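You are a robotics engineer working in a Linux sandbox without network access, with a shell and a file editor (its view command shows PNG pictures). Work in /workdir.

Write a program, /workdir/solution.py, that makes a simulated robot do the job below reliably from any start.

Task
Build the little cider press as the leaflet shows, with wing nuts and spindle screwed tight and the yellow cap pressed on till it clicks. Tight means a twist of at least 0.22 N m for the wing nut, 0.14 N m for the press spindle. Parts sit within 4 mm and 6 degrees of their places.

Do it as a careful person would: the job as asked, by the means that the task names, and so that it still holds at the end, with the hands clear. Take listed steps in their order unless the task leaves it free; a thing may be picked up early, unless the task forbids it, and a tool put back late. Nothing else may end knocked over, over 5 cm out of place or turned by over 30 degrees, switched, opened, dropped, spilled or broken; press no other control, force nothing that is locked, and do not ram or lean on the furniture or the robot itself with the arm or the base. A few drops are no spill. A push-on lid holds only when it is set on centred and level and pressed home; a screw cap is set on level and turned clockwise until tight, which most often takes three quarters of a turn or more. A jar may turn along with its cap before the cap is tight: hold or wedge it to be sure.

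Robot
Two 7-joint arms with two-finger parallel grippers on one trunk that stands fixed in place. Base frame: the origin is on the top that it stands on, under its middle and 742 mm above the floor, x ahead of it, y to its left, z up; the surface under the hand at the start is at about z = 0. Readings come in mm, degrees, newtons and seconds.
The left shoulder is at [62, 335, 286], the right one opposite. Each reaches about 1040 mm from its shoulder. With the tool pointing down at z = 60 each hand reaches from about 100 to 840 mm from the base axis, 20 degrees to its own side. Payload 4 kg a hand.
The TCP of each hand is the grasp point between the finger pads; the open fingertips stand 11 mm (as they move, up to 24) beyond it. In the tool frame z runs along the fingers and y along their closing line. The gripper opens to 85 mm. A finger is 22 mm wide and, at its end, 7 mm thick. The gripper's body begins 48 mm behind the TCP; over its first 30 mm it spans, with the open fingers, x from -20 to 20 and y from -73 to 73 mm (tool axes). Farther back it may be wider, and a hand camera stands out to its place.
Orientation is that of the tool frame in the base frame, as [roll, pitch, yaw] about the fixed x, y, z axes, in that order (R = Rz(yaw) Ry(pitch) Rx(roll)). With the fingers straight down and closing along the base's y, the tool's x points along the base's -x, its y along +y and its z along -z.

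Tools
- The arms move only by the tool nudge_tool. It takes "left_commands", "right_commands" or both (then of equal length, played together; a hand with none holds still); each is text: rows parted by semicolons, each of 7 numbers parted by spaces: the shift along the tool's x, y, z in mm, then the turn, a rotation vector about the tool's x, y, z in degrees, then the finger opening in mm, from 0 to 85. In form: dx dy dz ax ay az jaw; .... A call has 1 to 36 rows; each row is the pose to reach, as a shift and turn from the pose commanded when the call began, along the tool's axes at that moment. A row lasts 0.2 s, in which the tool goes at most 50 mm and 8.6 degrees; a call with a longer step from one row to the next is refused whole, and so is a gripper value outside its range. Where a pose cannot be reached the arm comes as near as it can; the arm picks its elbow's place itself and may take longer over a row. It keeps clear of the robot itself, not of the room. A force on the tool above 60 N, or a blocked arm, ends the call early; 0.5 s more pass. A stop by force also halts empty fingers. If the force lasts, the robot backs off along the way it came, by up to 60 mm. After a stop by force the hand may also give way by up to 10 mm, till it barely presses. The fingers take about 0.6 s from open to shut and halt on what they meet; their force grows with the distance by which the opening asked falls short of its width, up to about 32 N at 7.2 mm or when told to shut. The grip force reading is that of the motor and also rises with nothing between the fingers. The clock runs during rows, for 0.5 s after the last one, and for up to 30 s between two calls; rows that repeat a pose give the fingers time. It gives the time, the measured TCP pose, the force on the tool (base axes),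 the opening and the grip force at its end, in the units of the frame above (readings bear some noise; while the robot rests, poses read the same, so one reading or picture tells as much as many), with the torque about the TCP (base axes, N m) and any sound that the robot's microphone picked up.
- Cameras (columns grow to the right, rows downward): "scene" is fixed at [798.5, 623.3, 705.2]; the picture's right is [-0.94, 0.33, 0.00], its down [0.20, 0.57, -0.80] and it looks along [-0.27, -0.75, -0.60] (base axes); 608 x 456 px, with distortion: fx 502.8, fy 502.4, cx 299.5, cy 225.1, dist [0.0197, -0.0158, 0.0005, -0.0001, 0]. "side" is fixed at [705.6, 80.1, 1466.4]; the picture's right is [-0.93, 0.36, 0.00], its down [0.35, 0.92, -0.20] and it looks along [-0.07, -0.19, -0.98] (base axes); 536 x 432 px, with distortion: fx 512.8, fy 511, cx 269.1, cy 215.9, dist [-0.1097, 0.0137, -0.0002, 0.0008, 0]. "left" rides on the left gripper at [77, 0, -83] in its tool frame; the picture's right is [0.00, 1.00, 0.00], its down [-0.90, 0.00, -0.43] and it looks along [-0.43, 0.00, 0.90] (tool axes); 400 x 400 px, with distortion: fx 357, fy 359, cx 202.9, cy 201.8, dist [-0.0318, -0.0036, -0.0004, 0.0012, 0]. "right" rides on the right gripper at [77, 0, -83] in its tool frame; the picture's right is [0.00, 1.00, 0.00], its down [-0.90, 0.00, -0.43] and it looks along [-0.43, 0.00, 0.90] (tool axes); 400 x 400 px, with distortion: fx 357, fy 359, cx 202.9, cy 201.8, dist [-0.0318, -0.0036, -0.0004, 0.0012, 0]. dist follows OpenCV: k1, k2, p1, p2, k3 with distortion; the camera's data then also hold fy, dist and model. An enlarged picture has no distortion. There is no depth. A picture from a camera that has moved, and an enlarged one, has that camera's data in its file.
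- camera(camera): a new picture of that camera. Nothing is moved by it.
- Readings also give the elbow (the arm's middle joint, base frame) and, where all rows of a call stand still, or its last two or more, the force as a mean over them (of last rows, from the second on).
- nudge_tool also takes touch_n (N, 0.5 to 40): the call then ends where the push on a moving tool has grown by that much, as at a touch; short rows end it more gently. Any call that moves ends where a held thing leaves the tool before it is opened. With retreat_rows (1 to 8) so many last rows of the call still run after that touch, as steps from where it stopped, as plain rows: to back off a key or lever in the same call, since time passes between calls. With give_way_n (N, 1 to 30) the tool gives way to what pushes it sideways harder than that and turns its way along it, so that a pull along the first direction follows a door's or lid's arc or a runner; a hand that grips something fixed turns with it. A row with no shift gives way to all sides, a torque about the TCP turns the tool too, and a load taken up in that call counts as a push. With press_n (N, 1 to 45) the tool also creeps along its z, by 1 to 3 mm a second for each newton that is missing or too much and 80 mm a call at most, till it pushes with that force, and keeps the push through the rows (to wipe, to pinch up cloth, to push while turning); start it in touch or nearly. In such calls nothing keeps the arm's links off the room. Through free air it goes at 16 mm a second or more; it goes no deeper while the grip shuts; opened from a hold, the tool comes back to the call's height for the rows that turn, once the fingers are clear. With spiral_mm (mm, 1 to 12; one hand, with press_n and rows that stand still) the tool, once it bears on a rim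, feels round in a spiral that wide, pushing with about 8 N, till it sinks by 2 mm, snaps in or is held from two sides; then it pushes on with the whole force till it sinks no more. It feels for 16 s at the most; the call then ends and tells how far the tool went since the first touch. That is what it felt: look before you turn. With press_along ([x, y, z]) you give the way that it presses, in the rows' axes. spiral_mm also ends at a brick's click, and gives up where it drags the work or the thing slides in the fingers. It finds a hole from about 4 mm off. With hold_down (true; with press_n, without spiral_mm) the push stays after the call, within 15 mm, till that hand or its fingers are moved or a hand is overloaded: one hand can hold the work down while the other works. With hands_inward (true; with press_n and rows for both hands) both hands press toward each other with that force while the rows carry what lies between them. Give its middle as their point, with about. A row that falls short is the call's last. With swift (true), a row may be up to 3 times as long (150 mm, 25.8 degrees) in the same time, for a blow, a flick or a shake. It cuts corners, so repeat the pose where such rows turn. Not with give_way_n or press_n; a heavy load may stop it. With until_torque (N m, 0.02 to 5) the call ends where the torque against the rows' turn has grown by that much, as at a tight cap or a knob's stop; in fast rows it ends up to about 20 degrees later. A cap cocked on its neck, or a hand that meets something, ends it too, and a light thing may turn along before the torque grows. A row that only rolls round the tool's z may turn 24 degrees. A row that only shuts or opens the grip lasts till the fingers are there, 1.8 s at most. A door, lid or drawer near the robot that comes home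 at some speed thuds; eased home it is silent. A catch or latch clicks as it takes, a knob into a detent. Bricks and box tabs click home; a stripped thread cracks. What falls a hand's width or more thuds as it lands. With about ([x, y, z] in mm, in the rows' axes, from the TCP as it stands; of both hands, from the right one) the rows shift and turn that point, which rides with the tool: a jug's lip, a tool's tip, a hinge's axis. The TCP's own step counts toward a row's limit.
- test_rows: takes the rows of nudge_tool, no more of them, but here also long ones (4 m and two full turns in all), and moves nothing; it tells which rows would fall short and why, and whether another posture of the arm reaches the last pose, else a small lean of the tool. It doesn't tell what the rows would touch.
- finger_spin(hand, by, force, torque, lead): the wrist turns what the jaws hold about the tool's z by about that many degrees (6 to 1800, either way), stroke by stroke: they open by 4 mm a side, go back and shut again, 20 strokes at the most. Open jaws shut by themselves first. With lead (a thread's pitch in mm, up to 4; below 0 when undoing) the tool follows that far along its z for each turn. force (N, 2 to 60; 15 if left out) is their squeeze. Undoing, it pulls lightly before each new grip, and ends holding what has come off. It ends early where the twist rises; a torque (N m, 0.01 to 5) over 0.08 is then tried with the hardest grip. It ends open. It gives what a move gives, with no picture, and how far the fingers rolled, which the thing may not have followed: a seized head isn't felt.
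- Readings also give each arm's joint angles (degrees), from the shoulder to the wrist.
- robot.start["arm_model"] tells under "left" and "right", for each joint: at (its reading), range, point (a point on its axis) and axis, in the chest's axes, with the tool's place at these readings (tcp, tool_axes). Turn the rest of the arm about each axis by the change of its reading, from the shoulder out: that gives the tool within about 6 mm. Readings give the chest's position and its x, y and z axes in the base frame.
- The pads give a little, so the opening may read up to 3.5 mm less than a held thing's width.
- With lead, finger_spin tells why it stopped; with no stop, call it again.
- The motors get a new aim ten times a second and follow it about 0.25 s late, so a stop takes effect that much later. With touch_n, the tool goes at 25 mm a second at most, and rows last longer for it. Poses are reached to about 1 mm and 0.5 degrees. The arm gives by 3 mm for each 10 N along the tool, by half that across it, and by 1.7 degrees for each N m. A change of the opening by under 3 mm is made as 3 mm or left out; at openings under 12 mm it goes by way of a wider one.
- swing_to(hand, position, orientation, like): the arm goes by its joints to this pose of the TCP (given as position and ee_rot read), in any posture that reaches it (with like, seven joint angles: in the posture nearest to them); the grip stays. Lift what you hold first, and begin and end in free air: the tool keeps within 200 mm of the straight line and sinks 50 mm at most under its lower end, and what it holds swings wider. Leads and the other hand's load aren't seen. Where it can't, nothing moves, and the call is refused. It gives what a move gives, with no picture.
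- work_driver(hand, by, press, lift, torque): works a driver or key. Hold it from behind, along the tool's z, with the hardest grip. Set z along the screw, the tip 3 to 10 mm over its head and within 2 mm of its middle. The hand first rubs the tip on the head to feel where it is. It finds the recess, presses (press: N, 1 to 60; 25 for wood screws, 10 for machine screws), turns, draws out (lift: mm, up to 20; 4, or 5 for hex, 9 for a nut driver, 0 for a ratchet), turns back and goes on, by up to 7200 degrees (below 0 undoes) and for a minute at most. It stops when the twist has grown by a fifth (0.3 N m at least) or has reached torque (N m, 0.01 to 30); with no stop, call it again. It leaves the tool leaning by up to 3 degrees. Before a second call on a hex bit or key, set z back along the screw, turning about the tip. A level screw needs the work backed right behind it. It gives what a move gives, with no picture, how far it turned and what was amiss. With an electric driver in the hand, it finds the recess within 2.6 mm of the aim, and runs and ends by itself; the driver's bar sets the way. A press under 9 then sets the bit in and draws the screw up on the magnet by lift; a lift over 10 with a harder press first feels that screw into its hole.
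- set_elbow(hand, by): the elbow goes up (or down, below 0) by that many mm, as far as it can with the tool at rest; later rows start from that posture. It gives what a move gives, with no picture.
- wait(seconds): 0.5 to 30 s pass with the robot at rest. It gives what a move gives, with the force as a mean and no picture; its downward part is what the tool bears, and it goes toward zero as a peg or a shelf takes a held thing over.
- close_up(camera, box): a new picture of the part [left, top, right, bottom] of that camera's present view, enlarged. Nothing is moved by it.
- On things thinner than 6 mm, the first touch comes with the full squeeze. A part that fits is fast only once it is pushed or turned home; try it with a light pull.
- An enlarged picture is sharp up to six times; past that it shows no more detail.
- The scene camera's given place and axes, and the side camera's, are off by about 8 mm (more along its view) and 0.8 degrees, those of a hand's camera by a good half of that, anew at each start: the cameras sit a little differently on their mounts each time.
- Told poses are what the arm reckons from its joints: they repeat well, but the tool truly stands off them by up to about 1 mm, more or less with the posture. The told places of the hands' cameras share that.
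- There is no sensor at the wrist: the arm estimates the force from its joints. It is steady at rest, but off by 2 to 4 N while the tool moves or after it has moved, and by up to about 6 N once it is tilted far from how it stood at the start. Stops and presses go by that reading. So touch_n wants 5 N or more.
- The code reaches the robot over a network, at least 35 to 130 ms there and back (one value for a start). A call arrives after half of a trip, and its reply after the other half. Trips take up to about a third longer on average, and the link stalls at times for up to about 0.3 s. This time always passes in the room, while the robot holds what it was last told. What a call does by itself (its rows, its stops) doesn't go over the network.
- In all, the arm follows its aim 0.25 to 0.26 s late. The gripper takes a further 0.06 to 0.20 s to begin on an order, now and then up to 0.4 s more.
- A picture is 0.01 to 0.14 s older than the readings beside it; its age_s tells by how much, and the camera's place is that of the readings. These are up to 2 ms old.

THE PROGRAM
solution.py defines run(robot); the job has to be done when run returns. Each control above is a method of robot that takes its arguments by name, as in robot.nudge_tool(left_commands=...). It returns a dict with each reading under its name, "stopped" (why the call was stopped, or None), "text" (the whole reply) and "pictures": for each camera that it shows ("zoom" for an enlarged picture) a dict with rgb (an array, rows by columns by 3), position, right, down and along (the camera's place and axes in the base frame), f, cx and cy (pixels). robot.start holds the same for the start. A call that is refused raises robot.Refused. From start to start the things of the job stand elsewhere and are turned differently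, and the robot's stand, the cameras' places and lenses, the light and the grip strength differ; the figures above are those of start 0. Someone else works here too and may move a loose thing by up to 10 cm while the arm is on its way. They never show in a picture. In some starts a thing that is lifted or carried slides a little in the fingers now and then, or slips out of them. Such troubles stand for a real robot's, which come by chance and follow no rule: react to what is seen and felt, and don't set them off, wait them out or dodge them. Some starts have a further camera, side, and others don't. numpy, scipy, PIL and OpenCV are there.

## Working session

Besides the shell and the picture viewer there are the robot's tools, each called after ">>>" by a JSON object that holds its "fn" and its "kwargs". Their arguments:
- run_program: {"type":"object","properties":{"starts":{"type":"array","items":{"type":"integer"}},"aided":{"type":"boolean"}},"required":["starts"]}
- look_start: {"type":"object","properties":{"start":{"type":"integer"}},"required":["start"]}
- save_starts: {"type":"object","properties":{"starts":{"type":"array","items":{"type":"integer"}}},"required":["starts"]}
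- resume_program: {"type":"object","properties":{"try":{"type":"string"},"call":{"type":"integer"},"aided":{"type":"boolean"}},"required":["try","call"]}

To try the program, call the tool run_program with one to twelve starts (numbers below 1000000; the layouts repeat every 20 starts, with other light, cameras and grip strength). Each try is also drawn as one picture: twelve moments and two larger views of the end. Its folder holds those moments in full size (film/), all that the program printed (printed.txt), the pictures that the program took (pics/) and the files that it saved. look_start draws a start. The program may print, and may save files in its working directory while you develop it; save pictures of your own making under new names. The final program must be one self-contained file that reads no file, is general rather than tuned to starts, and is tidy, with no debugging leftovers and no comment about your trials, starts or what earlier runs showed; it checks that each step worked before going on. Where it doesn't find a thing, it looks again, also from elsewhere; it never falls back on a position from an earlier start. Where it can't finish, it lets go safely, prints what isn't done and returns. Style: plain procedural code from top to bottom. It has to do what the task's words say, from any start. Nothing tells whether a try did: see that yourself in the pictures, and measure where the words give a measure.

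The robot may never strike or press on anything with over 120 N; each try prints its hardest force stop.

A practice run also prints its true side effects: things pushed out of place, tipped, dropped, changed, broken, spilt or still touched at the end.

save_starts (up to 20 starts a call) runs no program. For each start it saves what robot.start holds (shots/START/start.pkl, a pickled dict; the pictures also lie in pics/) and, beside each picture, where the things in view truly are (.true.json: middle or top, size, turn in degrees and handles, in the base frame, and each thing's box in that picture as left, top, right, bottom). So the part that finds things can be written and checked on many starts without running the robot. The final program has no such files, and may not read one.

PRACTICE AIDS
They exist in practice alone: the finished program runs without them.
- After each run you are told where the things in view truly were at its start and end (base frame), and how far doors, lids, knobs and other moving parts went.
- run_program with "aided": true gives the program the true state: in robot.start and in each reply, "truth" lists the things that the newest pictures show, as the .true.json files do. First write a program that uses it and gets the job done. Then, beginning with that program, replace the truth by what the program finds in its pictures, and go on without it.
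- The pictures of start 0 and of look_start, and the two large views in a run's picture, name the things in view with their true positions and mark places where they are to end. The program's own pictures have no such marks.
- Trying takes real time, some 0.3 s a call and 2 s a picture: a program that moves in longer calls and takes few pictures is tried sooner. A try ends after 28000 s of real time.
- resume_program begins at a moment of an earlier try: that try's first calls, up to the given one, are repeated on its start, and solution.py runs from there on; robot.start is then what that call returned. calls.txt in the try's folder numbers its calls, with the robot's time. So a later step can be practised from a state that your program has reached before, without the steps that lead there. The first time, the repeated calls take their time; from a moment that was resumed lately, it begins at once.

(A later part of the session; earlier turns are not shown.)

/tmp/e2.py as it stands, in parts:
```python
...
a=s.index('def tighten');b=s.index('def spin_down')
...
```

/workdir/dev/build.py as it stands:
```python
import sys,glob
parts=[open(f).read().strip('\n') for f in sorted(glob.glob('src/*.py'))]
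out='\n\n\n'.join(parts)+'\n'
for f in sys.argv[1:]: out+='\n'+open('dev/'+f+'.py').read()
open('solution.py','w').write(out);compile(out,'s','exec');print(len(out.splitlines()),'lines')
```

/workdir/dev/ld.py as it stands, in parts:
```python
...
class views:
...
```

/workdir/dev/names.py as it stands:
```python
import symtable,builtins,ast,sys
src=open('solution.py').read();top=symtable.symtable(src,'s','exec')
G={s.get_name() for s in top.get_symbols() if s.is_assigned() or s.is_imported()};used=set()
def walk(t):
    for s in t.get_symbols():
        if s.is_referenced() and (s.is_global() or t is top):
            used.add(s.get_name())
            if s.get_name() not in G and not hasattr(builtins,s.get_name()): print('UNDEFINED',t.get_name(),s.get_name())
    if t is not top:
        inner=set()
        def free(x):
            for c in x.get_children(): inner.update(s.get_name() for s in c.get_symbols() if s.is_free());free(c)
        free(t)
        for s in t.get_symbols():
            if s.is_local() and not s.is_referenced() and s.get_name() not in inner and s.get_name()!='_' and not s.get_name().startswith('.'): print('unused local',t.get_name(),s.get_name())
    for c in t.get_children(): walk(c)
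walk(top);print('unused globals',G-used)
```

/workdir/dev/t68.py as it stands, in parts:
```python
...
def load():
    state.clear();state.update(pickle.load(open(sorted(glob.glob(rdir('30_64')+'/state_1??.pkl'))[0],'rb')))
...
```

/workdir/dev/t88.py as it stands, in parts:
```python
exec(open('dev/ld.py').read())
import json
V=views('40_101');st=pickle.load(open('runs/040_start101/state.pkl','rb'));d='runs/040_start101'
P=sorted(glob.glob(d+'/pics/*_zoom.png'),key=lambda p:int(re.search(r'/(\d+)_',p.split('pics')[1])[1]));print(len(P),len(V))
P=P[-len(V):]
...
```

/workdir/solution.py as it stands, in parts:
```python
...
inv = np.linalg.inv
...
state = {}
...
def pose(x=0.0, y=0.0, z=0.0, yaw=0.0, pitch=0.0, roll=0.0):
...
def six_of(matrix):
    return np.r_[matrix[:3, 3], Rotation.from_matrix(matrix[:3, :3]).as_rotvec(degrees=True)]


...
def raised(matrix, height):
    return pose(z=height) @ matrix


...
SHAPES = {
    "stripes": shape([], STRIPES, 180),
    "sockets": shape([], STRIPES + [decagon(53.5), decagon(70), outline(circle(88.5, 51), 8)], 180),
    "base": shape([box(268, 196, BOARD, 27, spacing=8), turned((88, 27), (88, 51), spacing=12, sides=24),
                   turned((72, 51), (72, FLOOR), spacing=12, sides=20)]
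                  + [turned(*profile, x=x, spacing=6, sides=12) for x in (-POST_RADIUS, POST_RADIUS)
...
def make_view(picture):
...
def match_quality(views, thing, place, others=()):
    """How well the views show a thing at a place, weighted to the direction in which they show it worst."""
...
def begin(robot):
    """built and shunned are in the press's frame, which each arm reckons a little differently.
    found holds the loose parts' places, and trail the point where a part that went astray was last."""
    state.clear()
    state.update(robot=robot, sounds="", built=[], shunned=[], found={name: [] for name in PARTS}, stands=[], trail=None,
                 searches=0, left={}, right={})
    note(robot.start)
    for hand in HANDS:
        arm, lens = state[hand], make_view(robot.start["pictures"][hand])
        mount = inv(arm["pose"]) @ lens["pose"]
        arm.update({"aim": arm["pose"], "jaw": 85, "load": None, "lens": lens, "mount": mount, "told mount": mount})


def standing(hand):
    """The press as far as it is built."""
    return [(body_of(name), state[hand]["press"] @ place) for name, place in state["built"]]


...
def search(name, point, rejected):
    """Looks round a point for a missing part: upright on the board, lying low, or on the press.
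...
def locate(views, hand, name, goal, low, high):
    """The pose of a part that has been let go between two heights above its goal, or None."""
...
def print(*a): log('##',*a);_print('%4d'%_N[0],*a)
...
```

```bash
cd /workdir && cat > dev/t89.py <<'E'
exec(open('dev/ld.py').read())
import json
V=views('40_101');state.update(pickle.load(open('runs/040_start101/state.pkl','rb')));d='runs/040_start101';a=state['right']
P=sorted(glob.glob(d+'/pics/*_zoom.png'),key=lambda p:int(re.search(r'/(\d+)_',p.split('pics')[1])[1]))[-len(V):]
def W(k):
    j=json.load(open(P[k].replace('.png','.json')));j['rgb']=cv2.imread(P[k])[...,::-1].copy();v=make_view(j)
    return dict(V[k],pose=v['pose']@inv(a['told mount'])@a['mount'])
goal=a['press']@pose(yaw=36)@pose(60,0,38,90)
for ks in ([13],[14,15,16]):
    vs=[W(k) for k in ks];p=locate(vs,'right','stave',goal,-2,15)
    print(ks,None if p is None else (six_of(inv(raised(goal,-.7))@p),match_quality(vs,SHAPES['stave'],p,standing('right'))))
E
timeout 100 python3 dev/t89.py; python3 dev/build.py; timeout 200 python3 dev/names.py; timeout 300 python3 dev/t24.py | tail -8; diff solution.py old/clean_038.py | wc -l
```

```text
[13] (array([-0.07,  0.22,  0.08,  0.21,  0.1 , -0.56]), np.float64(0.7989172735968715))
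[14, 15, 16] (array([ 0.34,  0.21,  0.1 , -0.03, -0.  , -0.2 ]), np.float64(0.8024298870090814))
1700 lines
unused local outline spacing
unused local oblong length
unused local oblong width
unused local oblong z
unused local oblong x
unused local oblong y
unused local turned x
unused local wing side
unused local edge_matches grid
unused local fit matches
unused local fit nearby
unused local resting_turns heights
unused local resting_turns thing
unused local resting_turns step
unused local standing hand
unused local carrying_way side
unused local look_around things
unused local errors mount
unused local errors place
unused local variants level
unused local variants top
unused local contact across
unused local resting_goals spins
unused local resting_place tried
unused local locate yaw
unused local roll start
unused local screw_down width
unused local screw_down hold
unused local homes centre
unused local homes yaw
unused local homes cost
unused local build stave
unused local run built
unused globals {'run', 'POST_TOP'}
23_13 plate left hand 15 load 15 rows 23 y -93..-0 zmax 282 strain 0 0.8s
23_13 block left hand 15 load 12 rows 32 y -60..0 zmax 279 strain 0 0.8s
23_13 beam left hand 3 load 15 rows 19 y 0..160 zmax 248 strain 1 0.5s
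23_13 nut left hand 3 load 12 rows 24 y -0..150 zmax 249 strain 4 0.7s
23_13 nut left hand 3 load 12 rows 34 y -3..160 zmax 250 strain 8 1.3s
23_13 spindle left hand 15 load 15 rows 20 y 0..150 zmax 291 strain 3 1.0s
23_13 handle left hand 2 load 15 rows 24 y 0..110 zmax 274 strain 0 0.8s
23_13 cap left hand 2 load 15 rows 27 y -0..92 zmax 274 strain 3 1.1s
27
```

```bash
cd /workdir; grep -n "#" solution.py | cut -c1-150; grep -n "print(" solution.py | cut -c1-140; awk 'length>140' solution.py | wc -l; sed -n '/^def roll/,/^def homes/p' solution.py; cp solution.py old/clean_041.py; cp -r src old/src_041
```

```text
28:# Heights above the table, and radii about the press's axis.
32:# The parts in the leaflet's order: how many there are, the height of the underside when it is home, how far
33:# above that the part first meets the press (mouth), and how far down it must be before it is let go (rest).
46:# Where the fingers can pinch a part, the best way first: the yaw across the pinch, the width, the opening to come
47:# with, the fingertips' height, and the faces that the pads meet (half their length, 0 if round; bottom; top).
61:# The tilts and spins at which the smaller parts come to rest. On its side, a nut leans on one of its wings.
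65:# For screwing: the thread's lead; the twist in N m that ends the fast strokes; when it is tight, as counts of last
66:# readings with their mean; and the width, opening and fingertips' height of the pinch while it is loose and once it
67:# is seated. The pads may slip on the spindle's round head, so it is tightened by its square.
86:# ---------------------------------------------------------------- poses
143:# ---------------------------------------------------------------- shapes
144:# A shape has convex solids, and marks: edges drawn on faces that look up. Its origin is the middle
145:# of its underside. An edge point is a row of its place, its direction and its two faces' normals.
146:# A list of things holds pairs of shape and pose.
364:# ---------------------------------------------------------------- pictures
585:# ---------------------------------------------------------------- what is known
653:# ---------------------------------------------------------------- what the arms can do
706:# ---------------------------------------------------------------- moving
840:# ---------------------------------------------------------------- looking
898:# ---------------------------------------------------------------- finding the press
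991:# ---------------------------------------------------------------- finding the parts
1165:# ---------------------------------------------------------------- choosing a grip
1166:# A grip is the tool's pose in the part's frame. Goals are pairs of a cost and a pose in the press's frame.
1290:# ---------------------------------------------------------------- taking and placing
1518:# ---------------------------------------------------------------- making a part fast
1519:# Each of these takes the hand that let the part go and the part's home, and gives its place in the press's frame.
1633:# ---------------------------------------------------------------- the job
1472:        print(f"Looking whether it fell into its place: {trouble}.")
1662:            print(f"Trying again: {trouble}.")
1691:        print(f"Stopped: {trouble}.")
1696:            print(f"The {hand} hand could not clear up: {trouble}.")
1700:    print("Not done: " + ", ".join(undone) + "." if undone else "The press is built.")
0
def roll(hand, angle, jaw, **options):
    """Turns the tool about its own axis, clockwise from above."""
    start, count = state[hand]["aim"], int(abs(angle) / 23) + 1
    return send(hand, [start @ pose(yaw=angle * (k + 1) / count) for k in range(count)], jaw, **options)


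def tighten(hand, name, idle):
    """Grips a seated part and turns it on in small steps. Tells whether the twist rose to one of the thread's limits,
    or so far that the part prises the fingers open, which takes about 0.3 N m on the spindle's square."""
    arm, thread, readings = state[hand], THREADS[name], []
    set_jaw(hand, 0)
    width, narrowest = thread["seated"][0], arm["width"]
    for _ in range(24) if holds(hand, width) else ():
        send(hand, [arm["aim"] @ pose(yaw=2)] + [arm["aim"] @ pose(yaw=4)] * 3)
        readings.append(arm["torque"][2] - idle)
        narrowest = min(narrowest, arm["width"])
        if arm["width"] > max(width, narrowest) + 1.5 or any(
                len(readings) >= count and np.mean(readings[-count:]) >= mean for count, mean in thread["limits"]):
            return True
    return False


def spin_down(hand, name, height):
    """Turns a part that stands so high on its thread in fast half turns, till the twist rises or it must be down.
    Gives the twists that were read while it ran free."""
    arm, thread, idle = state[hand], THREADS[name], []
    (width, opening, _), (x, y, z) = thread["loose"], arm["aim"][:3, 3] - [0, 0, max(0, height)]
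    while True:
        set_jaw(hand, 0)
        angle = wrist_turn(hand, arm["aim"]) + 90
        height -= angle / 360 * thread["lead"]
        if not holds(hand, width) or roll(hand, angle, 0, until_torque=thread["alarm"])["stopped"] or height < -0.6:
            return idle
        idle.append(arm["torque"][2])
        set_jaw(hand, opening)
        roll(hand, -180, opening)
        glide(hand, downward(x, y, z + max(0, height), heading(arm["aim"])))


def screw_down(hand, name, home):
    """Screws a nut or the spindle from the start of its thread down to its seat, grips it anew and tightens it."""
    hand = use(nearest_hand(state[hand]["press"] @ home))
    arm, thing, thread = state[hand], SHAPES[name], THREADS[name]
    goal, idle, stage = arm["press"] @ home, [0.0], "loose"
    for _ in range(12):
        travel(hand, downward(*goal[:2, 3], goal[2, 3] + thing["height"] + 60, azimuth(hand, goal) + 60), thread["loose"][1])
        view = look(hand, middle_of(name, goal) + [0, 0, 5 + thing["height"] / 5], thing["radius"] + 10)
        place = locate([view], hand, name, goal, -1, 12)
        if place is None or gap(place, goal) > 2.5 or tilt_of(place) > 6:
            raise Trouble(f"the {name} is not on its thread")
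        height, top = place[2, 3] - goal[2, 3], moved(place, np.array([0, 0, 0.85 * thing["height"]]))
        stage = stage if height < 2 else "loose"
        if stage == "tight":
            return inv(arm["press"]) @ pose(*top[:2], goal[2, 3], yaw_of(place))
        width, opening, hold = thread[stage]
        tools = [downward(*top[:2], goal[2, 3] + max(0, height) + hold + fingertips(width), yaw_of(place) + yaw)
                 for yaw in range(0, 360, thing["period"])]
        tool = min(tools, key=lambda tool: abs(wrist_turn(hand, tool) - 30))
        glide(hand, raised(tool, 25), opening)
        there = feel(hand, tool)
        if there and stage == "loose":
            idle += spin_down(hand, name, height)
            stage = "seated"
        elif there:
            stage = "tight" if tighten(hand, name, np.median(idle)) else "loose"
        let_go(hand, opening, 30)
    raise Failure(f"the {name} does not come tight")


def clicked():
    return "snap" in state["sounds"] or "click" in state["sounds"]


def press_on(hand, name, home):
    """Pushes the cap down with the shut fingertips, step by step, till it clicks; it may have done so as it was set on."""
    hand = use(nearest_hand(state[hand]["press"] @ home))
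    arm, thing = state[hand], SHAPES[name]
    goal = arm["press"] @ home
    for pushes in itertools.count():
        travel(hand, downward(*goal[:2, 3], goal[2, 3] + thing["height"] + 70, azimuth(hand, goal)), 48)
        place = locate([look(hand, middle_of(name, goal), thing["radius"] + 10)], hand, name, goal, -1, 8)
        if place is None or gap(place, goal) > 2.5:
            raise Trouble(f"the {name} is not on the spindle")
        if clicked():
            return home
        if pushes == 2:
            raise Failure(f"the {name} did not click")
        target = downward(*place[:2, 3], goal[2, 3] + thing["height"] + fingertips(0), heading(arm["aim"]))
        glide(hand, raised(target, 25), 0)
        glide(hand, raised(target, 10))
        idle = arm["force"][2]
        feel(hand, raised(target, -10), 6)
        for _ in range(30):
            push = [raised(arm["aim"], -depth) for depth in (1, 2, 2, 2)]
            if clicked() or arm["force"][2] - idle > 50 or send(hand, push)["stopped"]:
                break
        lift(hand, arm["pose"][2, 3] - arm["aim"][2, 3] + 40)


# ---------------------------------------------------------------- the job

def homes(name, centre, yaw=0.0, cost=0.0):
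```

>>> {"fn": "run_program", "kwargs": {"starts": [101,112,113,114,115,116,117,118,119,120,121,122]}}

```text
start 101: the program ran to its end; ended at 1570 s after 894 calls; force stops 0; side effects: none; picture: runs/041_start101/film.png
truly, at the start (base frame, mm): oak stave middle [627.0, -530.0, 65.0], turned 90.0 degrees; oak stave middle [627.0, -484.0, 65.0], turned 90.0 degrees; oak stave middle [627.0, -438.0, 65.0], turned 90.0 degrees; oak stave middle [627.0, -392.0, 65.0], turned 90.0 degrees; oak stave middle [627.0, -346.0, 65.0], turned 90.0 degrees; oak stave middle [559.0, -530.0, 65.0], turned 90.0 degrees; oak stave middle [559.0, -484.0, 65.0], turned 90.0 degrees; oak stave middle [559.0, -438.0, 65.0], turned 90.0 degrees; oak stave middle [559.0, -392.0, 65.0], turned 90.0 degrees; oak stave middle [559.0, -346.0, 65.0], turned 90.0 degrees; steel hoop middle [430.0, -435.0, 24.0], turned 90.0 degrees; pressing plate middle [410.0, 85.0, 41.0], turned 90.0 degrees; pressing block middle [395.0, 220.0, 40.0], turned 90.0 degrees; cross beam middle [615.0, -145.0, 22.0], turned 90.0 degrees; press handle middle [515.0, 115.0, 19.0], turned 90.0 degrees; wing nut middle [605.0, 130.0, 24.0], turned 90.0 degrees
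truly, at the end (base frame, mm): oak stave middle [491.0, -193.0, 91.0], turned 126.0 degrees; oak stave middle [455.0, -204.0, 91.0], turned -90.0 degrees; oak stave middle [513.0, -126.0, 91.0], turned -162.0 degrees; oak stave middle [491.0, -96.0, 91.0], turned -127.0 degrees; oak stave middle [420.0, -96.0, 91.0], turned 126.0 degrees; oak stave middle [512.0, -163.0, 91.0], turned 162.0 degrees; oak stave middle [420.0, -193.0, 91.0], turned -125.0 degrees; oak stave middle [398.0, -163.0, 91.0], turned -162.0 degrees; oak stave middle [399.0, -126.0, 91.0], turned 162.0 degrees; oak stave middle [455.0, -84.0, 91.0], turned -91.0 degrees; steel hoop middle [456.0, -145.0, 135.0], turned 86.0 degrees; pressing plate middle [456.0, -144.0, 87.0], turned 87.0 degrees; pressing block middle [457.0, -145.0, 100.0], turned 90.0 degrees; cross beam middle [456.0, -145.0, 180.0], turned 90.0 degrees; press handle middle [456.0, -145.0, 213.0], turned 89.0 degrees; wing nut middle [455.0, -36.0, 201.0], turned 131.0 degrees
Trying again: the stave slipped out of the fingers.
Trying again: the block was not gripped.
Trying again: the block slipped out of the fingers.
The press is built.

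start 112: the program ran to its end; ended at 1416 s after 802 calls; force stops 0; side effects: none; picture: runs/041_start112/film.png
truly, at the start (base frame, mm): oak stave middle [627.0, -530.0, 65.0], turned 90.0 degrees; oak stave middle [627.0, -484.0, 65.0], turned 90.0 degrees; oak stave middle [627.0, -438.0, 65.0], turned 90.0 degrees; oak stave middle [627.0, -392.0, 65.0], turned 90.0 degrees; oak stave middle [627.0, -346.0, 65.0], turned 90.0 degrees; oak stave middle [559.0, -530.0, 65.0], turned 90.0 degrees; oak stave middle [559.0, -484.0, 65.0], turned 90.0 degrees; oak stave middle [559.0, -438.0, 65.0], turned 90.0 degrees; oak stave middle [559.0, -392.0, 65.0], turned 90.0 degrees; oak stave middle [559.0, -346.0, 65.0], turned 90.0 degrees; steel hoop middle [430.0, -435.0, 24.0], turned 90.0 degrees; pressing plate middle [410.0, 85.0, 41.0], turned 90.0 degrees; pressing block middle [395.0, 220.0, 40.0], turned 90.0 degrees; cross beam middle [615.0, -145.0, 22.0], turned 90.0 degrees; press handle middle [515.0, 115.0, 19.0], turned 90.0 degrees; wing nut middle [605.0, 130.0, 24.0], turned 90.0 degrees
truly, at the end (base frame, mm): oak stave middle [490.0, -193.0, 91.0], turned 126.0 degrees; oak stave middle [455.0, -205.0, 91.0], turned -90.0 degrees; oak stave middle [511.0, -126.0, 91.0], turned -162.0 degrees; oak stave middle [489.0, -96.0, 91.0], turned -125.0 degrees; oak stave middle [419.0, -96.0, 91.0], turned 126.0 degrees; oak stave middle [511.0, -163.0, 91.0], turned 162.0 degrees; oak stave middle [419.0, -193.0, 91.0], turned -126.0 degrees; oak stave middle [398.0, -163.0, 91.0], turned -162.0 degrees; oak stave middle [398.0, -126.0, 91.0], turned 162.0 degrees; oak stave middle [454.0, -85.0, 91.0], turned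 -90.0 degrees; steel hoop middle [456.0, -145.0, 135.0], turned 124.0 degrees; pressing plate middle [456.0, -145.0, 87.0], turned -24.0 degrees; pressing block middle [456.0, -145.0, 100.0], turned 90.0 degrees; cross beam middle [455.0, -145.0, 180.0], turned 90.0 degrees; press handle middle [455.0, -144.0, 213.0], turned 89.0 degrees; wing nut middle [455.0, -37.0, 201.0], turned 134.0 degrees
The press is built.

start 113: the program ran to its end; ended at 1346 s after 799 calls; force stops 0; side effects: none; picture: runs/041_start113/film.png
truly, at the start (base frame, mm): oak stave middle [281.0, -323.0, 65.0], turned 45.0 degrees; oak stave middle [313.0, -291.0, 65.0], turned 45.0 degrees; oak stave middle [346.0, -258.0, 65.0], turned 45.0 degrees; oak stave middle [378.0, -225.0, 65.0], turned 45.0 degrees; oak stave middle [411.0, -193.0, 65.0], turned 45.0 degrees; oak stave middle [233.0, -275.0, 65.0], turned 45.0 degrees; oak stave middle [265.0, -242.0, 65.0], turned 45.0 degrees; oak stave middle [298.0, -210.0, 65.0], turned 45.0 degrees; oak stave middle [330.0, -177.0, 65.0], turned 45.0 degrees; oak stave middle [363.0, -145.0, 65.0], turned 45.0 degrees; steel hoop middle [209.0, -117.0, 24.0], turned 45.0 degrees; pressing plate middle [562.0, 265.0, 41.0], turned 45.0 degrees; pressing block middle [647.0, 371.0, 40.0], turned 45.0 degrees; cross beam middle [544.0, -42.0, 22.0], turned 45.0 degrees; press handle middle [658.0, 212.0, 19.0], turned 45.0 degrees; wing nut middle [732.0, 159.0, 24.0], turned 45.0 degrees
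truly, at the end (base frame, mm): oak stave middle [422.0, 11.0, 91.0], turned 80.0 degrees; oak stave middle [389.0, 28.0, 91.0], turned 44.0 degrees; oak stave middle [485.0, 43.0, 91.0], turned -27.0 degrees; oak stave middle [491.0, 80.0, 91.0], turned 9.0 degrees; oak stave middle [441.0, 130.0, 91.0], turned 81.0 degrees; oak stave middle [459.0, 17.0, 91.0], turned 116.0 degrees; oak stave middle [372.0, 62.0, 91.0], turned 9.0 degrees; oak stave middle [379.0, 98.0, 91.0], turned -27.0 degrees; oak stave middle [404.0, 124.0, 91.0], turned 116.0 degrees; oak stave middle [474.0, 113.0, 91.0], turned -135.0 degrees; steel hoop middle [432.0, 71.0, 135.0], turned 42.0 degrees; pressing plate middle [433.0, 70.0, 87.0], turned 44.0 degrees; pressing block middle [433.0, 70.0, 100.0], turned -135.0 degrees; cross beam middle [432.0, 70.0, 180.0], turned 45.0 degrees; press handle middle [432.0, 70.0, 213.0], turned 21.0 degrees; wing nut middle [508.0, 147.0, 201.0], turned -100.0 degrees
The press is built.

start 114: the program ran to its end; ended at 1622 s after 882 calls; force stops 0; side effects: none; picture: runs/041_start114/film.png
truly, at the start (base frame, mm): oak stave middle [577.0, -480.0, 65.0], turned 90.0 degrees; oak stave middle [577.0, -434.0, 65.0], turned 90.0 degrees; oak stave middle [577.0, -388.0, 65.0], turned 90.0 degrees; oak stave middle [577.0, -342.0, 65.0], turned 90.0 degrees; oak stave middle [577.0, -296.0, 65.0], turned 90.0 degrees; oak stave middle [509.0, -480.0, 65.0], turned 90.0 degrees; oak stave middle [509.0, -434.0, 65.0], turned 90.0 degrees; oak stave middle [509.0, -388.0, 65.0], turned 90.0 degrees; oak stave middle [509.0, -342.0, 65.0], turned 90.0 degrees; oak stave middle [509.0, -296.0, 65.0],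 turned 90.0 degrees; steel hoop middle [380.0, -385.0, 24.0], turned 90.0 degrees; pressing plate middle [360.0, 135.0, 41.0], turned 90.0 degrees; pressing block middle [345.0, 270.0, 40.0], turned 90.0 degrees; cross beam middle [565.0, -95.0, 22.0], turned 90.0 degrees; press handle middle [465.0, 165.0, 19.0], turned 90.0 degrees; wing nut middle [555.0, 180.0, 24.0], turned 90.0 degrees
truly, at the end (base frame, mm): oak stave middle [462.0, -113.0, 91.0], turned 162.0 degrees; oak stave middle [440.0, -143.0, 91.0], turned 126.0 degrees; oak stave middle [462.0, -77.0, 91.0], turned -162.0 degrees; oak stave middle [440.0, -47.0, 91.0], turned -126.0 degrees; oak stave middle [348.0, -76.0, 91.0], turned -18.0 degrees; oak stave middle [405.0, -154.0, 91.0], turned -90.0 degrees; oak stave middle [370.0, -143.0, 91.0], turned -126.0 degrees; oak stave middle [348.0, -113.0, 91.0], turned -162.0 degrees; oak stave middle [370.0, -46.0, 91.0], turned 126.0 degrees; oak stave middle [405.0, -35.0, 91.0], turned 90.0 degrees; steel hoop middle [406.0, -95.0, 135.0], turned 90.0 degrees; pressing plate middle [405.0, -94.0, 87.0], turned 93.0 degrees; pressing block middle [405.0, -95.0, 100.0], turned 90.0 degrees; cross beam middle [405.0, -94.0, 180.0], turned 90.0 degrees; press handle middle [405.0, -94.0, 213.0], turned 82.0 degrees; wing nut middle [405.0, 13.0, 201.0], turned 88.0 degrees
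Trying again: the stave slipped out of the fingers.
Trying again: the stave slipped out of the fingers.
The press is built.

start 115: the program ran to its end; ended at 1399 s after 805 calls; force stops 0; side effects: none; picture: runs/041_start115/film.png
truly, at the start (base frame, mm): oak stave middle [627.0, -530.0, 65.0], turned 90.0 degrees; oak stave middle [627.0, -484.0, 65.0], turned 90.0 degrees; oak stave middle [627.0, -438.0, 65.0], turned 90.0 degrees; oak stave middle [627.0, -392.0, 65.0], turned 90.0 degrees; oak stave middle [627.0, -346.0, 65.0], turned 90.0 degrees; oak stave middle [559.0, -530.0, 65.0], turned 90.0 degrees; oak stave middle [559.0, -484.0, 65.0], turned 90.0 degrees; oak stave middle [559.0, -438.0, 65.0], turned 90.0 degrees; oak stave middle [559.0, -392.0, 65.0], turned 90.0 degrees; oak stave middle [559.0, -346.0, 65.0], turned 90.0 degrees; steel hoop middle [430.0, -435.0, 24.0], turned 90.0 degrees; pressing plate middle [410.0, 85.0, 41.0], turned 90.0 degrees; pressing block middle [395.0, 220.0, 40.0], turned 90.0 degrees; cross beam middle [615.0, -145.0, 22.0], turned 90.0 degrees; press handle middle [515.0, 115.0, 19.0], turned 90.0 degrees; wing nut middle [605.0, 130.0, 24.0], turned 90.0 degrees
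truly, at the end (base frame, mm): oak stave middle [490.0, -193.0, 91.0], turned 126.0 degrees; oak stave middle [455.0, -204.0, 91.0], turned -90.0 degrees; oak stave middle [512.0, -126.0, 91.0], turned -162.0 degrees; oak stave middle [490.0, -96.0, 91.0], turned -126.0 degrees; oak stave middle [398.0, -126.0, 91.0], turned 162.0 degrees; oak stave middle [512.0, -163.0, 91.0], turned 163.0 degrees; oak stave middle [420.0, -193.0, 91.0], turned -126.0 degrees; oak stave middle [398.0, -163.0, 91.0], turned -162.0 degrees; oak stave middle [420.0, -96.0, 91.0], turned 126.0 degrees; oak stave middle [455.0, -85.0, 91.0], turned -90.0 degrees; steel hoop middle [456.0, -144.0, 135.0], turned 120.0 degrees; pressing plate middle [455.0, -144.0, 87.0], turned 89.0 degrees; pressing block middle [455.0, -144.0, 100.0], turned 90.0 degrees; cross beam middle [455.0, -144.0, 180.0], turned 90.0 degrees; press handle middle [455.0, -144.0, 213.0], turned 88.0 degrees; wing nut middle [455.0, -37.0, 201.0], turned 70.0 degrees
The press is built.

start 116: the program ran to its end; ended at 1507 s after 878 calls; force stops 0; side effects: none; picture: runs/041_start116/film.png
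truly, at the start (base frame, mm): oak stave middle [281.0, -323.0, 65.0], turned 45.0 degrees; oak stave middle [313.0, -291.0, 65.0], turned 45.0 degrees; oak stave middle [346.0, -258.0, 65.0], turned 45.0 degrees; oak stave middle [378.0, -225.0, 65.0], turned 45.0 degrees; oak stave middle [411.0, -193.0, 65.0], turned 45.0 degrees; oak stave middle [233.0, -275.0, 65.0], turned 45.0 degrees; oak stave middle [265.0, -242.0, 65.0], turned 45.0 degrees; oak stave middle [298.0, -210.0, 65.0], turned 45.0 degrees; oak stave middle [330.0, -177.0, 65.0], turned 45.0 degrees; oak stave middle [363.0, -145.0, 65.0], turned 45.0 degrees; steel hoop middle [209.0, -117.0, 24.0], turned 45.0 degrees; pressing plate middle [562.0, 265.0, 41.0], turned 45.0 degrees; pressing block middle [647.0, 371.0, 40.0], turned 45.0 degrees; cross beam middle [544.0, -42.0, 22.0], turned 45.0 degrees; press handle middle [658.0, 212.0, 19.0], turned 45.0 degrees; wing nut middle [732.0, 159.0, 24.0], turned 45.0 degrees
truly, at the end (base frame, mm): oak stave middle [422.0, 12.0, 91.0], turned 81.0 degrees; oak stave middle [389.0, 29.0, 91.0], turned 45.0 degrees; oak stave middle [485.0, 44.0, 91.0], turned -27.0 degrees; oak stave middle [491.0, 81.0, 91.0], turned 9.0 degrees; oak stave middle [441.0, 130.0, 91.0], turned 81.0 degrees; oak stave middle [459.0, 18.0, 91.0], turned 117.0 degrees; oak stave middle [372.0, 62.0, 91.0], turned 9.0 degrees; oak stave middle [378.0, 99.0, 91.0], turned -27.0 degrees; oak stave middle [404.0, 124.0, 91.0], turned 117.0 degrees; oak stave middle [474.0, 114.0, 91.0], turned -135.0 degrees; steel hoop middle [433.0, 71.0, 135.0], turned 45.0 degrees; pressing plate middle [431.0, 71.0, 87.0], turned 51.0 degrees; pressing block middle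 [430.0, 71.0, 100.0], turned 45.0 degrees; cross beam middle [431.0, 71.0, 180.0], turned 45.0 degrees; press handle middle [431.0, 71.0, 213.0], turned 44.0 degrees; wing nut middle [508.0, 147.0, 201.0], turned -74.0 degrees
Trying again: the spindle slipped out of the fingers.
Trying again: the spindle slipped out of the fingers.
The press is built.

start 117: the program ran to its end; ended at 2389 s after 1055 calls; force stops 0; side effects: none; picture: runs/041_start117/film.png
truly, at the start (base frame, mm): oak stave middle [281.0, -323.0, 65.0], turned 45.0 degrees; oak stave middle [313.0, -291.0, 65.0], turned 45.0 degrees; oak stave middle [346.0, -258.0, 65.0], turned 45.0 degrees; oak stave middle [378.0, -226.0, 65.0], turned 45.0 degrees; oak stave middle [411.0, -193.0, 65.0], turned 45.0 degrees; oak stave middle [233.0, -275.0, 65.0], turned 45.0 degrees; oak stave middle [265.0, -243.0, 65.0], turned 45.0 degrees; oak stave middle [298.0, -210.0, 65.0], turned 45.0 degrees; oak stave middle [330.0, -177.0, 65.0], turned 45.0 degrees; oak stave middle [363.0, -145.0, 65.0], turned 45.0 degrees; steel hoop middle [209.0, -117.0, 24.0], turned 45.0 degrees; pressing plate middle [562.0, 265.0, 41.0], turned 45.0 degrees; pressing block middle [647.0, 371.0, 40.0], turned 45.0 degrees; cross beam middle [544.0, -42.0, 22.0], turned 45.0 degrees; press handle middle [658.0, 212.0, 19.0], turned 45.0 degrees; wing nut middle [732.0, 159.0, 24.0], turned 45.0 degrees
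truly, at the end (base frame, mm): oak stave middle [458.0, 17.0, 91.0], turned 117.0 degrees; oak stave middle [372.0, 61.0, 91.0], turned 9.0 degrees; oak stave middle [378.0, 98.0, 91.0], turned -27.0 degrees; oak stave middle [404.0, 124.0, 91.0], turned 117.0 degrees; oak stave middle [372.0, -124.0, 27.0], turned 44.0 degrees; oak stave middle [389.0, 28.0, 91.0], turned 45.0 degrees; oak stave middle [485.0, 43.0, 91.0], turned -27.0 degrees; oak stave middle [491.0, 80.0, 91.0], turned 10.0 degrees; oak stave middle [441.0, 130.0, 91.0], turned 81.0 degrees; oak stave middle [474.0, 113.0, 91.0], turned -135.0 degrees; steel hoop middle [209.0, -117.0, 24.0], turned 45.0 degrees; pressing plate middle [562.0, 265.0, 41.0], turned 45.0 degrees; pressing block middle [647.0, 371.0, 40.0], turned 45.0 degrees; cross beam middle [544.0, -42.0, 22.0], turned 45.0 degrees; press handle middle [658.0, 212.0, 19.0], turned 45.0 degrees; wing nut middle [732.0, 159.0, 24.0], turned 45.0 degrees
Trying again: the stave slipped out of the fingers.
Stopped: the stave could not be mounted.
Not done: stave (9 of 10 mounted), hoop (0 of 1 mounted), plate (0 of 1 mounted), block (0 of 1 mounted), beam (0 of 1 mounted), nut (0 of 2 mounted), spindle (0 of 1 mounted), handle (0 of 1 mounted), cap (0 of 1 mounted).

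start 118: the program ran to its end; ended at 1396 s after 826 calls; force stops 0; side effects: none; picture: runs/041_start118/film.png
truly, at the start (base frame, mm): oak stave middle [627.0, -530.0, 65.0], turned 90.0 degrees; oak stave middle [627.0, -484.0, 65.0], turned 90.0 degrees; oak stave middle [627.0, -438.0, 65.0], turned 90.0 degrees; oak stave middle [627.0, -392.0, 65.0], turned 90.0 degrees; oak stave middle [627.0, -346.0, 65.0], turned 90.0 degrees; oak stave middle [559.0, -530.0, 65.0], turned 90.0 degrees; oak stave middle [559.0, -484.0, 65.0], turned 90.0 degrees; oak stave middle [559.0, -438.0, 65.0], turned 90.0 degrees; oak stave middle [559.0, -392.0, 65.0], turned 90.0 degrees; oak stave middle [559.0, -346.0, 65.0], turned 90.0 degrees; steel hoop middle [430.0, -435.0, 24.0], turned 90.0 degrees; pressing plate middle [410.0, 85.0, 41.0], turned 90.0 degrees; pressing block middle [395.0, 220.0, 40.0], turned 90.0 degrees; cross beam middle [615.0, -145.0, 22.0], turned 90.0 degrees; press handle middle [515.0, 115.0, 19.0], turned 90.0 degrees; wing nut middle [605.0, 130.0, 24.0], turned 90.0 degrees
truly, at the end (base frame, mm): oak stave middle [490.0, -193.0, 91.0], turned 126.0 degrees; oak stave middle [455.0, -204.0, 91.0], turned -90.0 degrees; oak stave middle [512.0, -126.0, 91.0], turned -162.0 degrees; oak stave middle [490.0, -97.0, 91.0], turned -126.0 degrees; oak stave middle [419.0, -96.0, 91.0], turned 126.0 degrees; oak stave middle [512.0, -164.0, 91.0], turned 162.0 degrees; oak stave middle [419.0, -193.0, 91.0], turned -126.0 degrees; oak stave middle [398.0, -163.0, 91.0], turned -163.0 degrees; oak stave middle [398.0, -126.0, 91.0], turned 162.0 degrees; oak stave middle [455.0, -85.0, 91.0], turned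 -90.0 degrees; steel hoop middle [456.0, -145.0, 135.0], turned 123.0 degrees; pressing plate middle [456.0, -145.0, 87.0], turned 84.0 degrees; pressing block middle [456.0, -145.0, 100.0], turned 90.0 degrees; cross beam middle [456.0, -144.0, 180.0], turned 90.0 degrees; press handle middle [456.0, -145.0, 213.0], turned 89.0 degrees; wing nut middle [455.0, -37.0, 201.0], turned 72.0 degrees
Trying again: the spindle has shifted.
The press is built.

start 119: the program ran to its end; ended at 1513 s after 717 calls; force stops 0; side effects: none; picture: runs/041_start119/film.png
truly, at the start (base frame, mm): oak stave middle [627.0, -530.0, 65.0], turned 90.0 degrees; oak stave middle [627.0, -484.0, 65.0], turned 90.0 degrees; oak stave middle [627.0, -438.0, 65.0], turned 90.0 degrees; oak stave middle [627.0, -392.0, 65.0], turned 90.0 degrees; oak stave middle [627.0, -346.0, 65.0], turned 90.0 degrees; oak stave middle [559.0, -530.0, 65.0], turned 90.0 degrees; oak stave middle [559.0, -484.0, 65.0], turned 90.0 degrees; oak stave middle [559.0, -438.0, 65.0], turned 90.0 degrees; oak stave middle [559.0, -392.0, 65.0], turned 90.0 degrees; oak stave middle [559.0, -346.0, 65.0], turned 90.0 degrees; steel hoop middle [430.0, -435.0, 24.0], turned 90.0 degrees; pressing plate middle [410.0, 85.0, 41.0], turned 90.0 degrees; pressing block middle [395.0, 220.0, 40.0], turned 90.0 degrees; cross beam middle [615.0, -145.0, 22.0], turned 90.0 degrees; press handle middle [515.0, 115.0, 19.0], turned 90.0 degrees; wing nut middle [605.0, 130.0, 24.0], turned 90.0 degrees
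truly, at the end (base frame, mm): oak stave middle [512.0, -164.0, 91.0], turned 162.0 degrees; oak stave middle [419.0, -194.0, 91.0], turned -126.0 degrees; oak stave middle [398.0, -164.0, 91.0], turned -162.0 degrees; oak stave middle [420.0, -96.0, 91.0], turned 127.0 degrees; oak stave middle [398.0, -126.0, 91.0], turned 162.0 degrees; oak stave middle [455.0, -205.0, 91.0], turned -89.0 degrees; oak stave middle [512.0, -127.0, 91.0], turned -162.0 degrees; oak stave middle [490.0, -97.0, 91.0], turned -126.0 degrees; oak stave middle [449.0, -146.0, 64.0], turned -167.0 degrees; oak stave middle [455.0, -85.0, 91.0], turned 90.0 degrees; steel hoop middle [430.0, -435.0, 24.0], turned 90.0 degrees; pressing plate middle [410.0, 85.0, 41.0], turned 90.0 degrees; pressing block middle [395.0, 220.0, 40.0], turned 90.0 degrees; cross beam middle [615.0, -145.0, 22.0], turned 90.0 degrees; press handle middle [515.0, 115.0, 19.0], turned 90.0 degrees; wing nut middle [605.0, 130.0, 24.0], turned 90.0 degrees
Trying again: the stave slipped out of the fingers.
Trying again: the stave slipped out of the fingers.
Trying again: the stave slipped out of the fingers.
Looking whether it fell into its place: the stave slipped out of the fingers.
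Trying again: the stave is not home.
Trying again: the stave slipped out of the fingers.
Trying again: the stave slipped out of the fingers.
Trying again: the stave lies where the fingers cannot get at it.
Trying again: the stave lies where the fingers cannot get at it.
Trying again: the stave lies where the fingers cannot get at it.
Trying again: the stave lies where the fingers cannot get at it.
Trying again: the stave lies where the fingers cannot get at it.
Trying again: the stave lies where the fingers cannot get at it.
Trying again: the stave lies where the fingers cannot get at it.
Trying again: the stave lies where the fingers cannot get at it.
Trying again: the stave lies where the fingers cannot get at it.
Trying again: the stave lies where the fingers cannot get at it.
Trying again: the stave lies where the fingers cannot get at it.
Trying again: the stave lies where the fingers cannot get at it.
Trying again: the stave lies where the fingers cannot get at it.
Trying again: the stave lies where the fingers cannot get at it.
Stopped: the stave could not be mounted.
Not done: stave (9 of 10 mounted), hoop (0 of 1 mounted), plate (0 of 1 mounted), block (0 of 1 mounted), beam (0 of 1 mounted), nut (0 of 2 mounted), spindle (0 of 1 mounted), handle (0 of 1 mounted), cap (0 of 1 mounted).

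start 120: the program ran to its end; ended at 1441 s after 844 calls; force stops 0; side effects: none; picture: runs/041_start120/film.png
truly, at the start (base frame, mm): oak stave middle [627.0, -530.0, 65.0], turned 90.0 degrees; oak stave middle [627.0, -484.0, 65.0], turned 90.0 degrees; oak stave middle [627.0, -438.0, 65.0], turned 90.0 degrees; oak stave middle [627.0, -392.0, 65.0], turned 90.0 degrees; oak stave middle [627.0, -346.0, 65.0], turned 90.0 degrees; oak stave middle [559.0, -530.0, 65.0], turned 90.0 degrees; oak stave middle [559.0, -484.0, 65.0], turned 90.0 degrees; oak stave middle [559.0, -438.0, 65.0], turned 90.0 degrees; oak stave middle [559.0, -392.0, 65.0], turned 90.0 degrees; oak stave middle [559.0, -346.0, 65.0], turned 90.0 degrees; steel hoop middle [430.0, -435.0, 24.0], turned 90.0 degrees; pressing plate middle [410.0, 85.0, 41.0], turned 90.0 degrees; pressing block middle [395.0, 220.0, 40.0], turned 90.0 degrees; cross beam middle [615.0, -145.0, 22.0], turned 90.0 degrees; press handle middle [515.0, 115.0, 19.0], turned 90.0 degrees; wing nut middle [605.0, 130.0, 24.0], turned 90.0 degrees
truly, at the end (base frame, mm): oak stave middle [490.0, -193.0, 91.0], turned 126.0 degrees; oak stave middle [455.0, -205.0, 91.0], turned -90.0 degrees; oak stave middle [512.0, -126.0, 91.0], turned -162.0 degrees; oak stave middle [491.0, -97.0, 91.0], turned -126.0 degrees; oak stave middle [420.0, -96.0, 91.0], turned 126.0 degrees; oak stave middle [512.0, -163.0, 91.0], turned 162.0 degrees; oak stave middle [420.0, -193.0, 91.0], turned -126.0 degrees; oak stave middle [398.0, -163.0, 91.0], turned -162.0 degrees; oak stave middle [398.0, -126.0, 91.0], turned 162.0 degrees; oak stave middle [455.0, -84.0, 91.0], turned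 -90.0 degrees; steel hoop middle [455.0, -145.0, 135.0], turned 121.0 degrees; pressing plate middle [455.0, -145.0, 87.0], turned 87.0 degrees; pressing block middle [455.0, -146.0, 100.0], turned 90.0 degrees; cross beam middle [455.0, -146.0, 180.0], turned 90.0 degrees; press handle middle [455.0, -146.0, 213.0], turned 87.0 degrees; wing nut middle [455.0, -37.0, 201.0], turned 102.0 degrees
Trying again: the spindle has shifted.
The press is built.

start 121: the program ran to its end; ended at 1472 s after 856 calls; force stops 0; side effects: none; picture: runs/041_start121/film.png
truly, at the start (base frame, mm): oak stave middle [627.0, -530.0, 65.0], turned 90.0 degrees; oak stave middle [627.0, -484.0, 65.0], turned 90.0 degrees; oak stave middle [627.0, -438.0, 65.0], turned 90.0 degrees; oak stave middle [627.0, -392.0, 65.0], turned 90.0 degrees; oak stave middle [627.0, -346.0, 65.0], turned 90.0 degrees; oak stave middle [559.0, -530.0, 65.0], turned 90.0 degrees; oak stave middle [559.0, -484.0, 65.0], turned 90.0 degrees; oak stave middle [559.0, -438.0, 65.0], turned 90.0 degrees; oak stave middle [559.0, -392.0, 65.0], turned 90.0 degrees; oak stave middle [559.0, -346.0, 65.0], turned 90.0 degrees; steel hoop middle [430.0, -435.0, 24.0], turned 90.0 degrees; pressing plate middle [410.0, 85.0, 41.0], turned 90.0 degrees; pressing block middle [395.0, 220.0, 40.0], turned 90.0 degrees; cross beam middle [615.0, -145.0, 22.0], turned 90.0 degrees; press handle middle [515.0, 115.0, 19.0], turned 90.0 degrees; wing nut middle [605.0, 130.0, 24.0], turned 90.0 degrees
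truly, at the end (base frame, mm): oak stave middle [490.0, -193.0, 91.0], turned 126.0 degrees; oak stave middle [455.0, -204.0, 91.0], turned -90.0 degrees; oak stave middle [512.0, -126.0, 91.0], turned -162.0 degrees; oak stave middle [490.0, -96.0, 91.0], turned -126.0 degrees; oak stave middle [398.0, -126.0, 91.0], turned 162.0 degrees; oak stave middle [512.0, -163.0, 91.0], turned 162.0 degrees; oak stave middle [420.0, -193.0, 91.0], turned -126.0 degrees; oak stave middle [398.0, -163.0, 91.0], turned -162.0 degrees; oak stave middle [420.0, -96.0, 91.0], turned 126.0 degrees; oak stave middle [455.0, -85.0, 91.0], turned -90.0 degrees; steel hoop middle [455.0, -144.0, 135.0], turned 121.0 degrees; pressing plate middle [455.0, -145.0, 87.0], turned 92.0 degrees; pressing block middle [455.0, -145.0, 100.0], turned 90.0 degrees; cross beam middle [455.0, -146.0, 180.0], turned 90.0 degrees; press handle middle [455.0, -146.0, 213.0], turned 88.0 degrees; wing nut middle [455.0, -37.0, 201.0], turned 67.0 degrees
The press is built.

start 122: the program ran to its end; ended at 1460 s after 833 calls; force stops 0; side effects: none; picture: runs/041_start122/film.png
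truly, at the start (base frame, mm): oak stave middle [577.0, -480.0, 65.0], turned 90.0 degrees; oak stave middle [577.0, -434.0, 65.0], turned 90.0 degrees; oak stave middle [577.0, -388.0, 65.0], turned 90.0 degrees; oak stave middle [577.0, -342.0, 65.0], turned 90.0 degrees; oak stave middle [577.0, -296.0, 65.0], turned 90.0 degrees; oak stave middle [509.0, -480.0, 65.0], turned 90.0 degrees; oak stave middle [509.0, -434.0, 65.0], turned 90.0 degrees; oak stave middle [509.0, -388.0, 65.0], turned 90.0 degrees; oak stave middle [509.0, -342.0, 65.0], turned 90.0 degrees; oak stave middle [509.0, -296.0, 65.0], turned 90.0 degrees; steel hoop middle [380.0, -385.0, 24.0], turned 90.0 degrees; pressing plate middle [360.0, 135.0, 41.0], turned 90.0 degrees; pressing block middle [345.0, 270.0, 40.0], turned 90.0 degrees; cross beam middle [565.0, -95.0, 22.0], turned 90.0 degrees; press handle middle [465.0, 165.0, 19.0], turned 90.0 degrees; wing nut middle [555.0, 180.0, 24.0], turned 90.0 degrees
truly, at the end (base frame, mm): oak stave middle [440.0, -143.0, 91.0], turned -54.0 degrees; oak stave middle [405.0, -155.0, 91.0], turned -90.0 degrees; oak stave middle [462.0, -76.0, 91.0], turned -162.0 degrees; oak stave middle [440.0, -47.0, 91.0], turned -126.0 degrees; oak stave middle [348.0, -76.0, 91.0], turned -18.0 degrees; oak stave middle [462.0, -113.0, 91.0], turned 162.0 degrees; oak stave middle [369.0, -143.0, 91.0], turned -126.0 degrees; oak stave middle [348.0, -113.0, 91.0], turned -162.0 degrees; oak stave middle [369.0, -46.0, 91.0], turned 126.0 degrees; oak stave middle [405.0, -35.0, 91.0], turned 90.0 degrees; steel hoop middle [405.0, -94.0, 135.0], turned 123.0 degrees; pressing plate middle [405.0, -95.0, 87.0], turned 85.0 degrees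; pressing block middle [405.0, -96.0, 100.0], turned 90.0 degrees; cross beam middle [406.0, -95.0, 180.0], turned 90.0 degrees; press handle middle [406.0, -96.0, 213.0], turned 88.0 degrees; wing nut middle [405.0, 13.0, 201.0], turned 125.0 degrees
Trying again: the beam is not where it was seen.
Trying again: the spindle has shifted.
The press is built.
```

```bash
cd /workdir; ls runs/041_start117/film runs/041_start119/film | tr '\n' ' '; awk '$4=="close_up"{printf "%s:%d ",$1,$2}' runs/041_start117/calls.txt | cut -c1-2200; echo; awk '$4=="close_up"{printf "%s:%d ",$1,$2}' runs/041_start119/calls.txt | cut -c1-2400
```

```text
runs/041_start117/film: 00_0s.png 01_44s.png 02_100s.png 03_209s.png 04_340s.png 05_576s.png 06_820s.png 07_1066s.png 08_1319s.png 09_1627s.png 10_2025s.png 11_2389s.png  runs/041_start119/film: 00_0s.png 01_33s.png 02_71s.png 03_115s.png 04_220s.png 05_321s.png 06_501s.png 07_705s.png 08_978s.png 09_1154s.png 10_1351s.png 11_1513s.png 9:20 12:26 15:30 18:34 21:38 25:42 28:45 31:48 34:52 40:67 43:71 46:75 49:79 53:83 56:86 59:89 62:93 66:101 69:105 72:109 78:121 82:130 85:134 88:138 91:142 94:178 98:185 102:192 107:215 110:219 113:223 116:226 119:231 124:249 127:253 130:258 133:262 136:270 141:275 147:286 153:293 157:301 161:305 167:315 170:319 173:324 176:328 179:335 182:340 185:346 188:378 191:383 194:389 197:395 200:401 203:406 206:414 209:418 212:423 215:427 218:434 221:440 224:445 227:479 230:485 233:491 236:498 239:503 242:509 245:516 248:520 251:525 254:529 257:536 260:541 263:547 266:577 269:583 272:588 275:596 278:602 281:608 284:615 287:619 290:624 293:628 296:635 299:640 302:646 305:678 308:684 311:690 314:696 317:702 320:707 326:727 329:732 332:736 335:741 338:774 341:780 345:787 348:821 351:827 354:832 357:839 360:845 363:850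 366:859 370:863 376:874 382:880 386:889 390:893 396:904 402:911 405:916 409:920 415:931 421:937 424:942 428:946 434:957 440:964 443:969 447:973 453:984 459:990 462:995 466:999 472:1010 478:1017 481:1022 485:1025 491:1037 497:1043 500:1048 504:1052 510:1064 516:1070 521:1081 524:1085 527:1090 530:1094 533:1120 536:1126 540:1132 543:1140 546:1146 549:1152 552:1186 555:1192 558:1197 561:1204 564:1210 567:1216 572:1231 575:1236 578:1240 581:1245 584:1251 587:1256 590:1262 593:1285 596:1291 599:1296 602:1301 605:1307 608:1312 613:1327 616:1331 619:1336 622:1340 625:1363 628:1369 631:1372 636:1388 639:1392 642:1397 645:1401 648:1423 651:1429 654:1434 657:1441 660:1446 663:1452 668:1465 671:1470 674:1474 677:1479 680:1484 683:1490 686:1495 689:1520 692:1526 695:1531 698:1537 701:1543 704:1549 710:1565 713:1570 716:1574 719:1579 722:1584 725:1590 728:1595 731:1617 734:1622 737:1628 740:1634 743:1640 746:1646 752:1662 755:1667 758:1672 761:1676 764:1684 767:1688 770:1692 773:1714 776:1718 779:1722 782:1727 785:1731 788:1735 791:1743 794:1747 797:1752 800:1756 803:1777 806:1783 809:1788 812:1794 816:1801 819:1807 822:1814 825:1819 828:1823 831:1828 834:1849 845:1868 848:1872 851:1877 854:1881 857:1886 860:1892 863:1897 866:1921 869:1927 872:1932 875:1939 878:1945 881:1950 887:1967 890:1972 893:1976 896:1980 899:2003 902:2009 905:2015 908:2020 911:2026 917:2042 921:2054

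9:20 12:26 15:30 18:34 21:38 25:42 28:45 31:49 34:52 40:67 43:71 46:75 49:79 53:83 56:87 59:90 62:94 66:103 69:107 73:115 76:119 79:124 82:128 85:133 88:137 93:178 96:185 99:190 103:212 106:217 109:220 112:224 115:228 119:245 122:249 125:253 128:258 133:272 137:276 142:283 145:287 148:292 151:296 154:302 157:308 160:314 163:322 167:326 172:333 175:337 178:342 181:346 184:353 187:358 190:364 194:378 198:382 203:389 206:393 209:398 212:403 215:409 218:415 221:420 224:429 228:433 234:443 240:450 244:459 248:462 254:473 260:481 263:486 267:490 275:503 278:507 281:513 284:518 287:521 290:526 293:531 296:535 299:567 302:571 305:577 308:586 311:592 314:597 317:631 320:637 323:643 326:650 330:657 333:661 336:670 339:675 342:679 345:684 348:691 352:698 356:705 359:738 363:745 366:751 369:761 372:768 375:774 378:808 381:814 384:819 389:835 392:839 395:844 398:849 401:875 404:879 408:887 411:894 414:900 417:905 422:919 425:924 428:929 431:933 434:960 437:965 440:971 443:978 446:985 449:990 452:998 455:1003 458:1008 461:1012 464:1038 467:1041 470:1045 473:1051 476:1054 479:1058 482:1067 486:1070 492:1081 498:1088 501:1093 505:1097 510:1104 513:1108 516:1113 519:1117 522:1123 525:1128 528:1134 531:1142 535:1146 541:1157 547:1164 551:1171 555:1175 561:1186 567:1193 570:1199 574:1203 580:1214 586:1221 589:1227 593:1231 599:1243 605:1249 610:1258 614:1262 620:1275 626:1281 630:1290 635:1295 640:1302 643:1306 646:1311 649:1316 652:1320 655:1326 658:1332 661:1339 665:1343 671:1354 677:1361 680:1366 683:1370 686:1375 689:1379 692:1403 695:1409 698:1415 701:1421 704:1427 707:1433 710:1467 713:1473 716:1479 
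```

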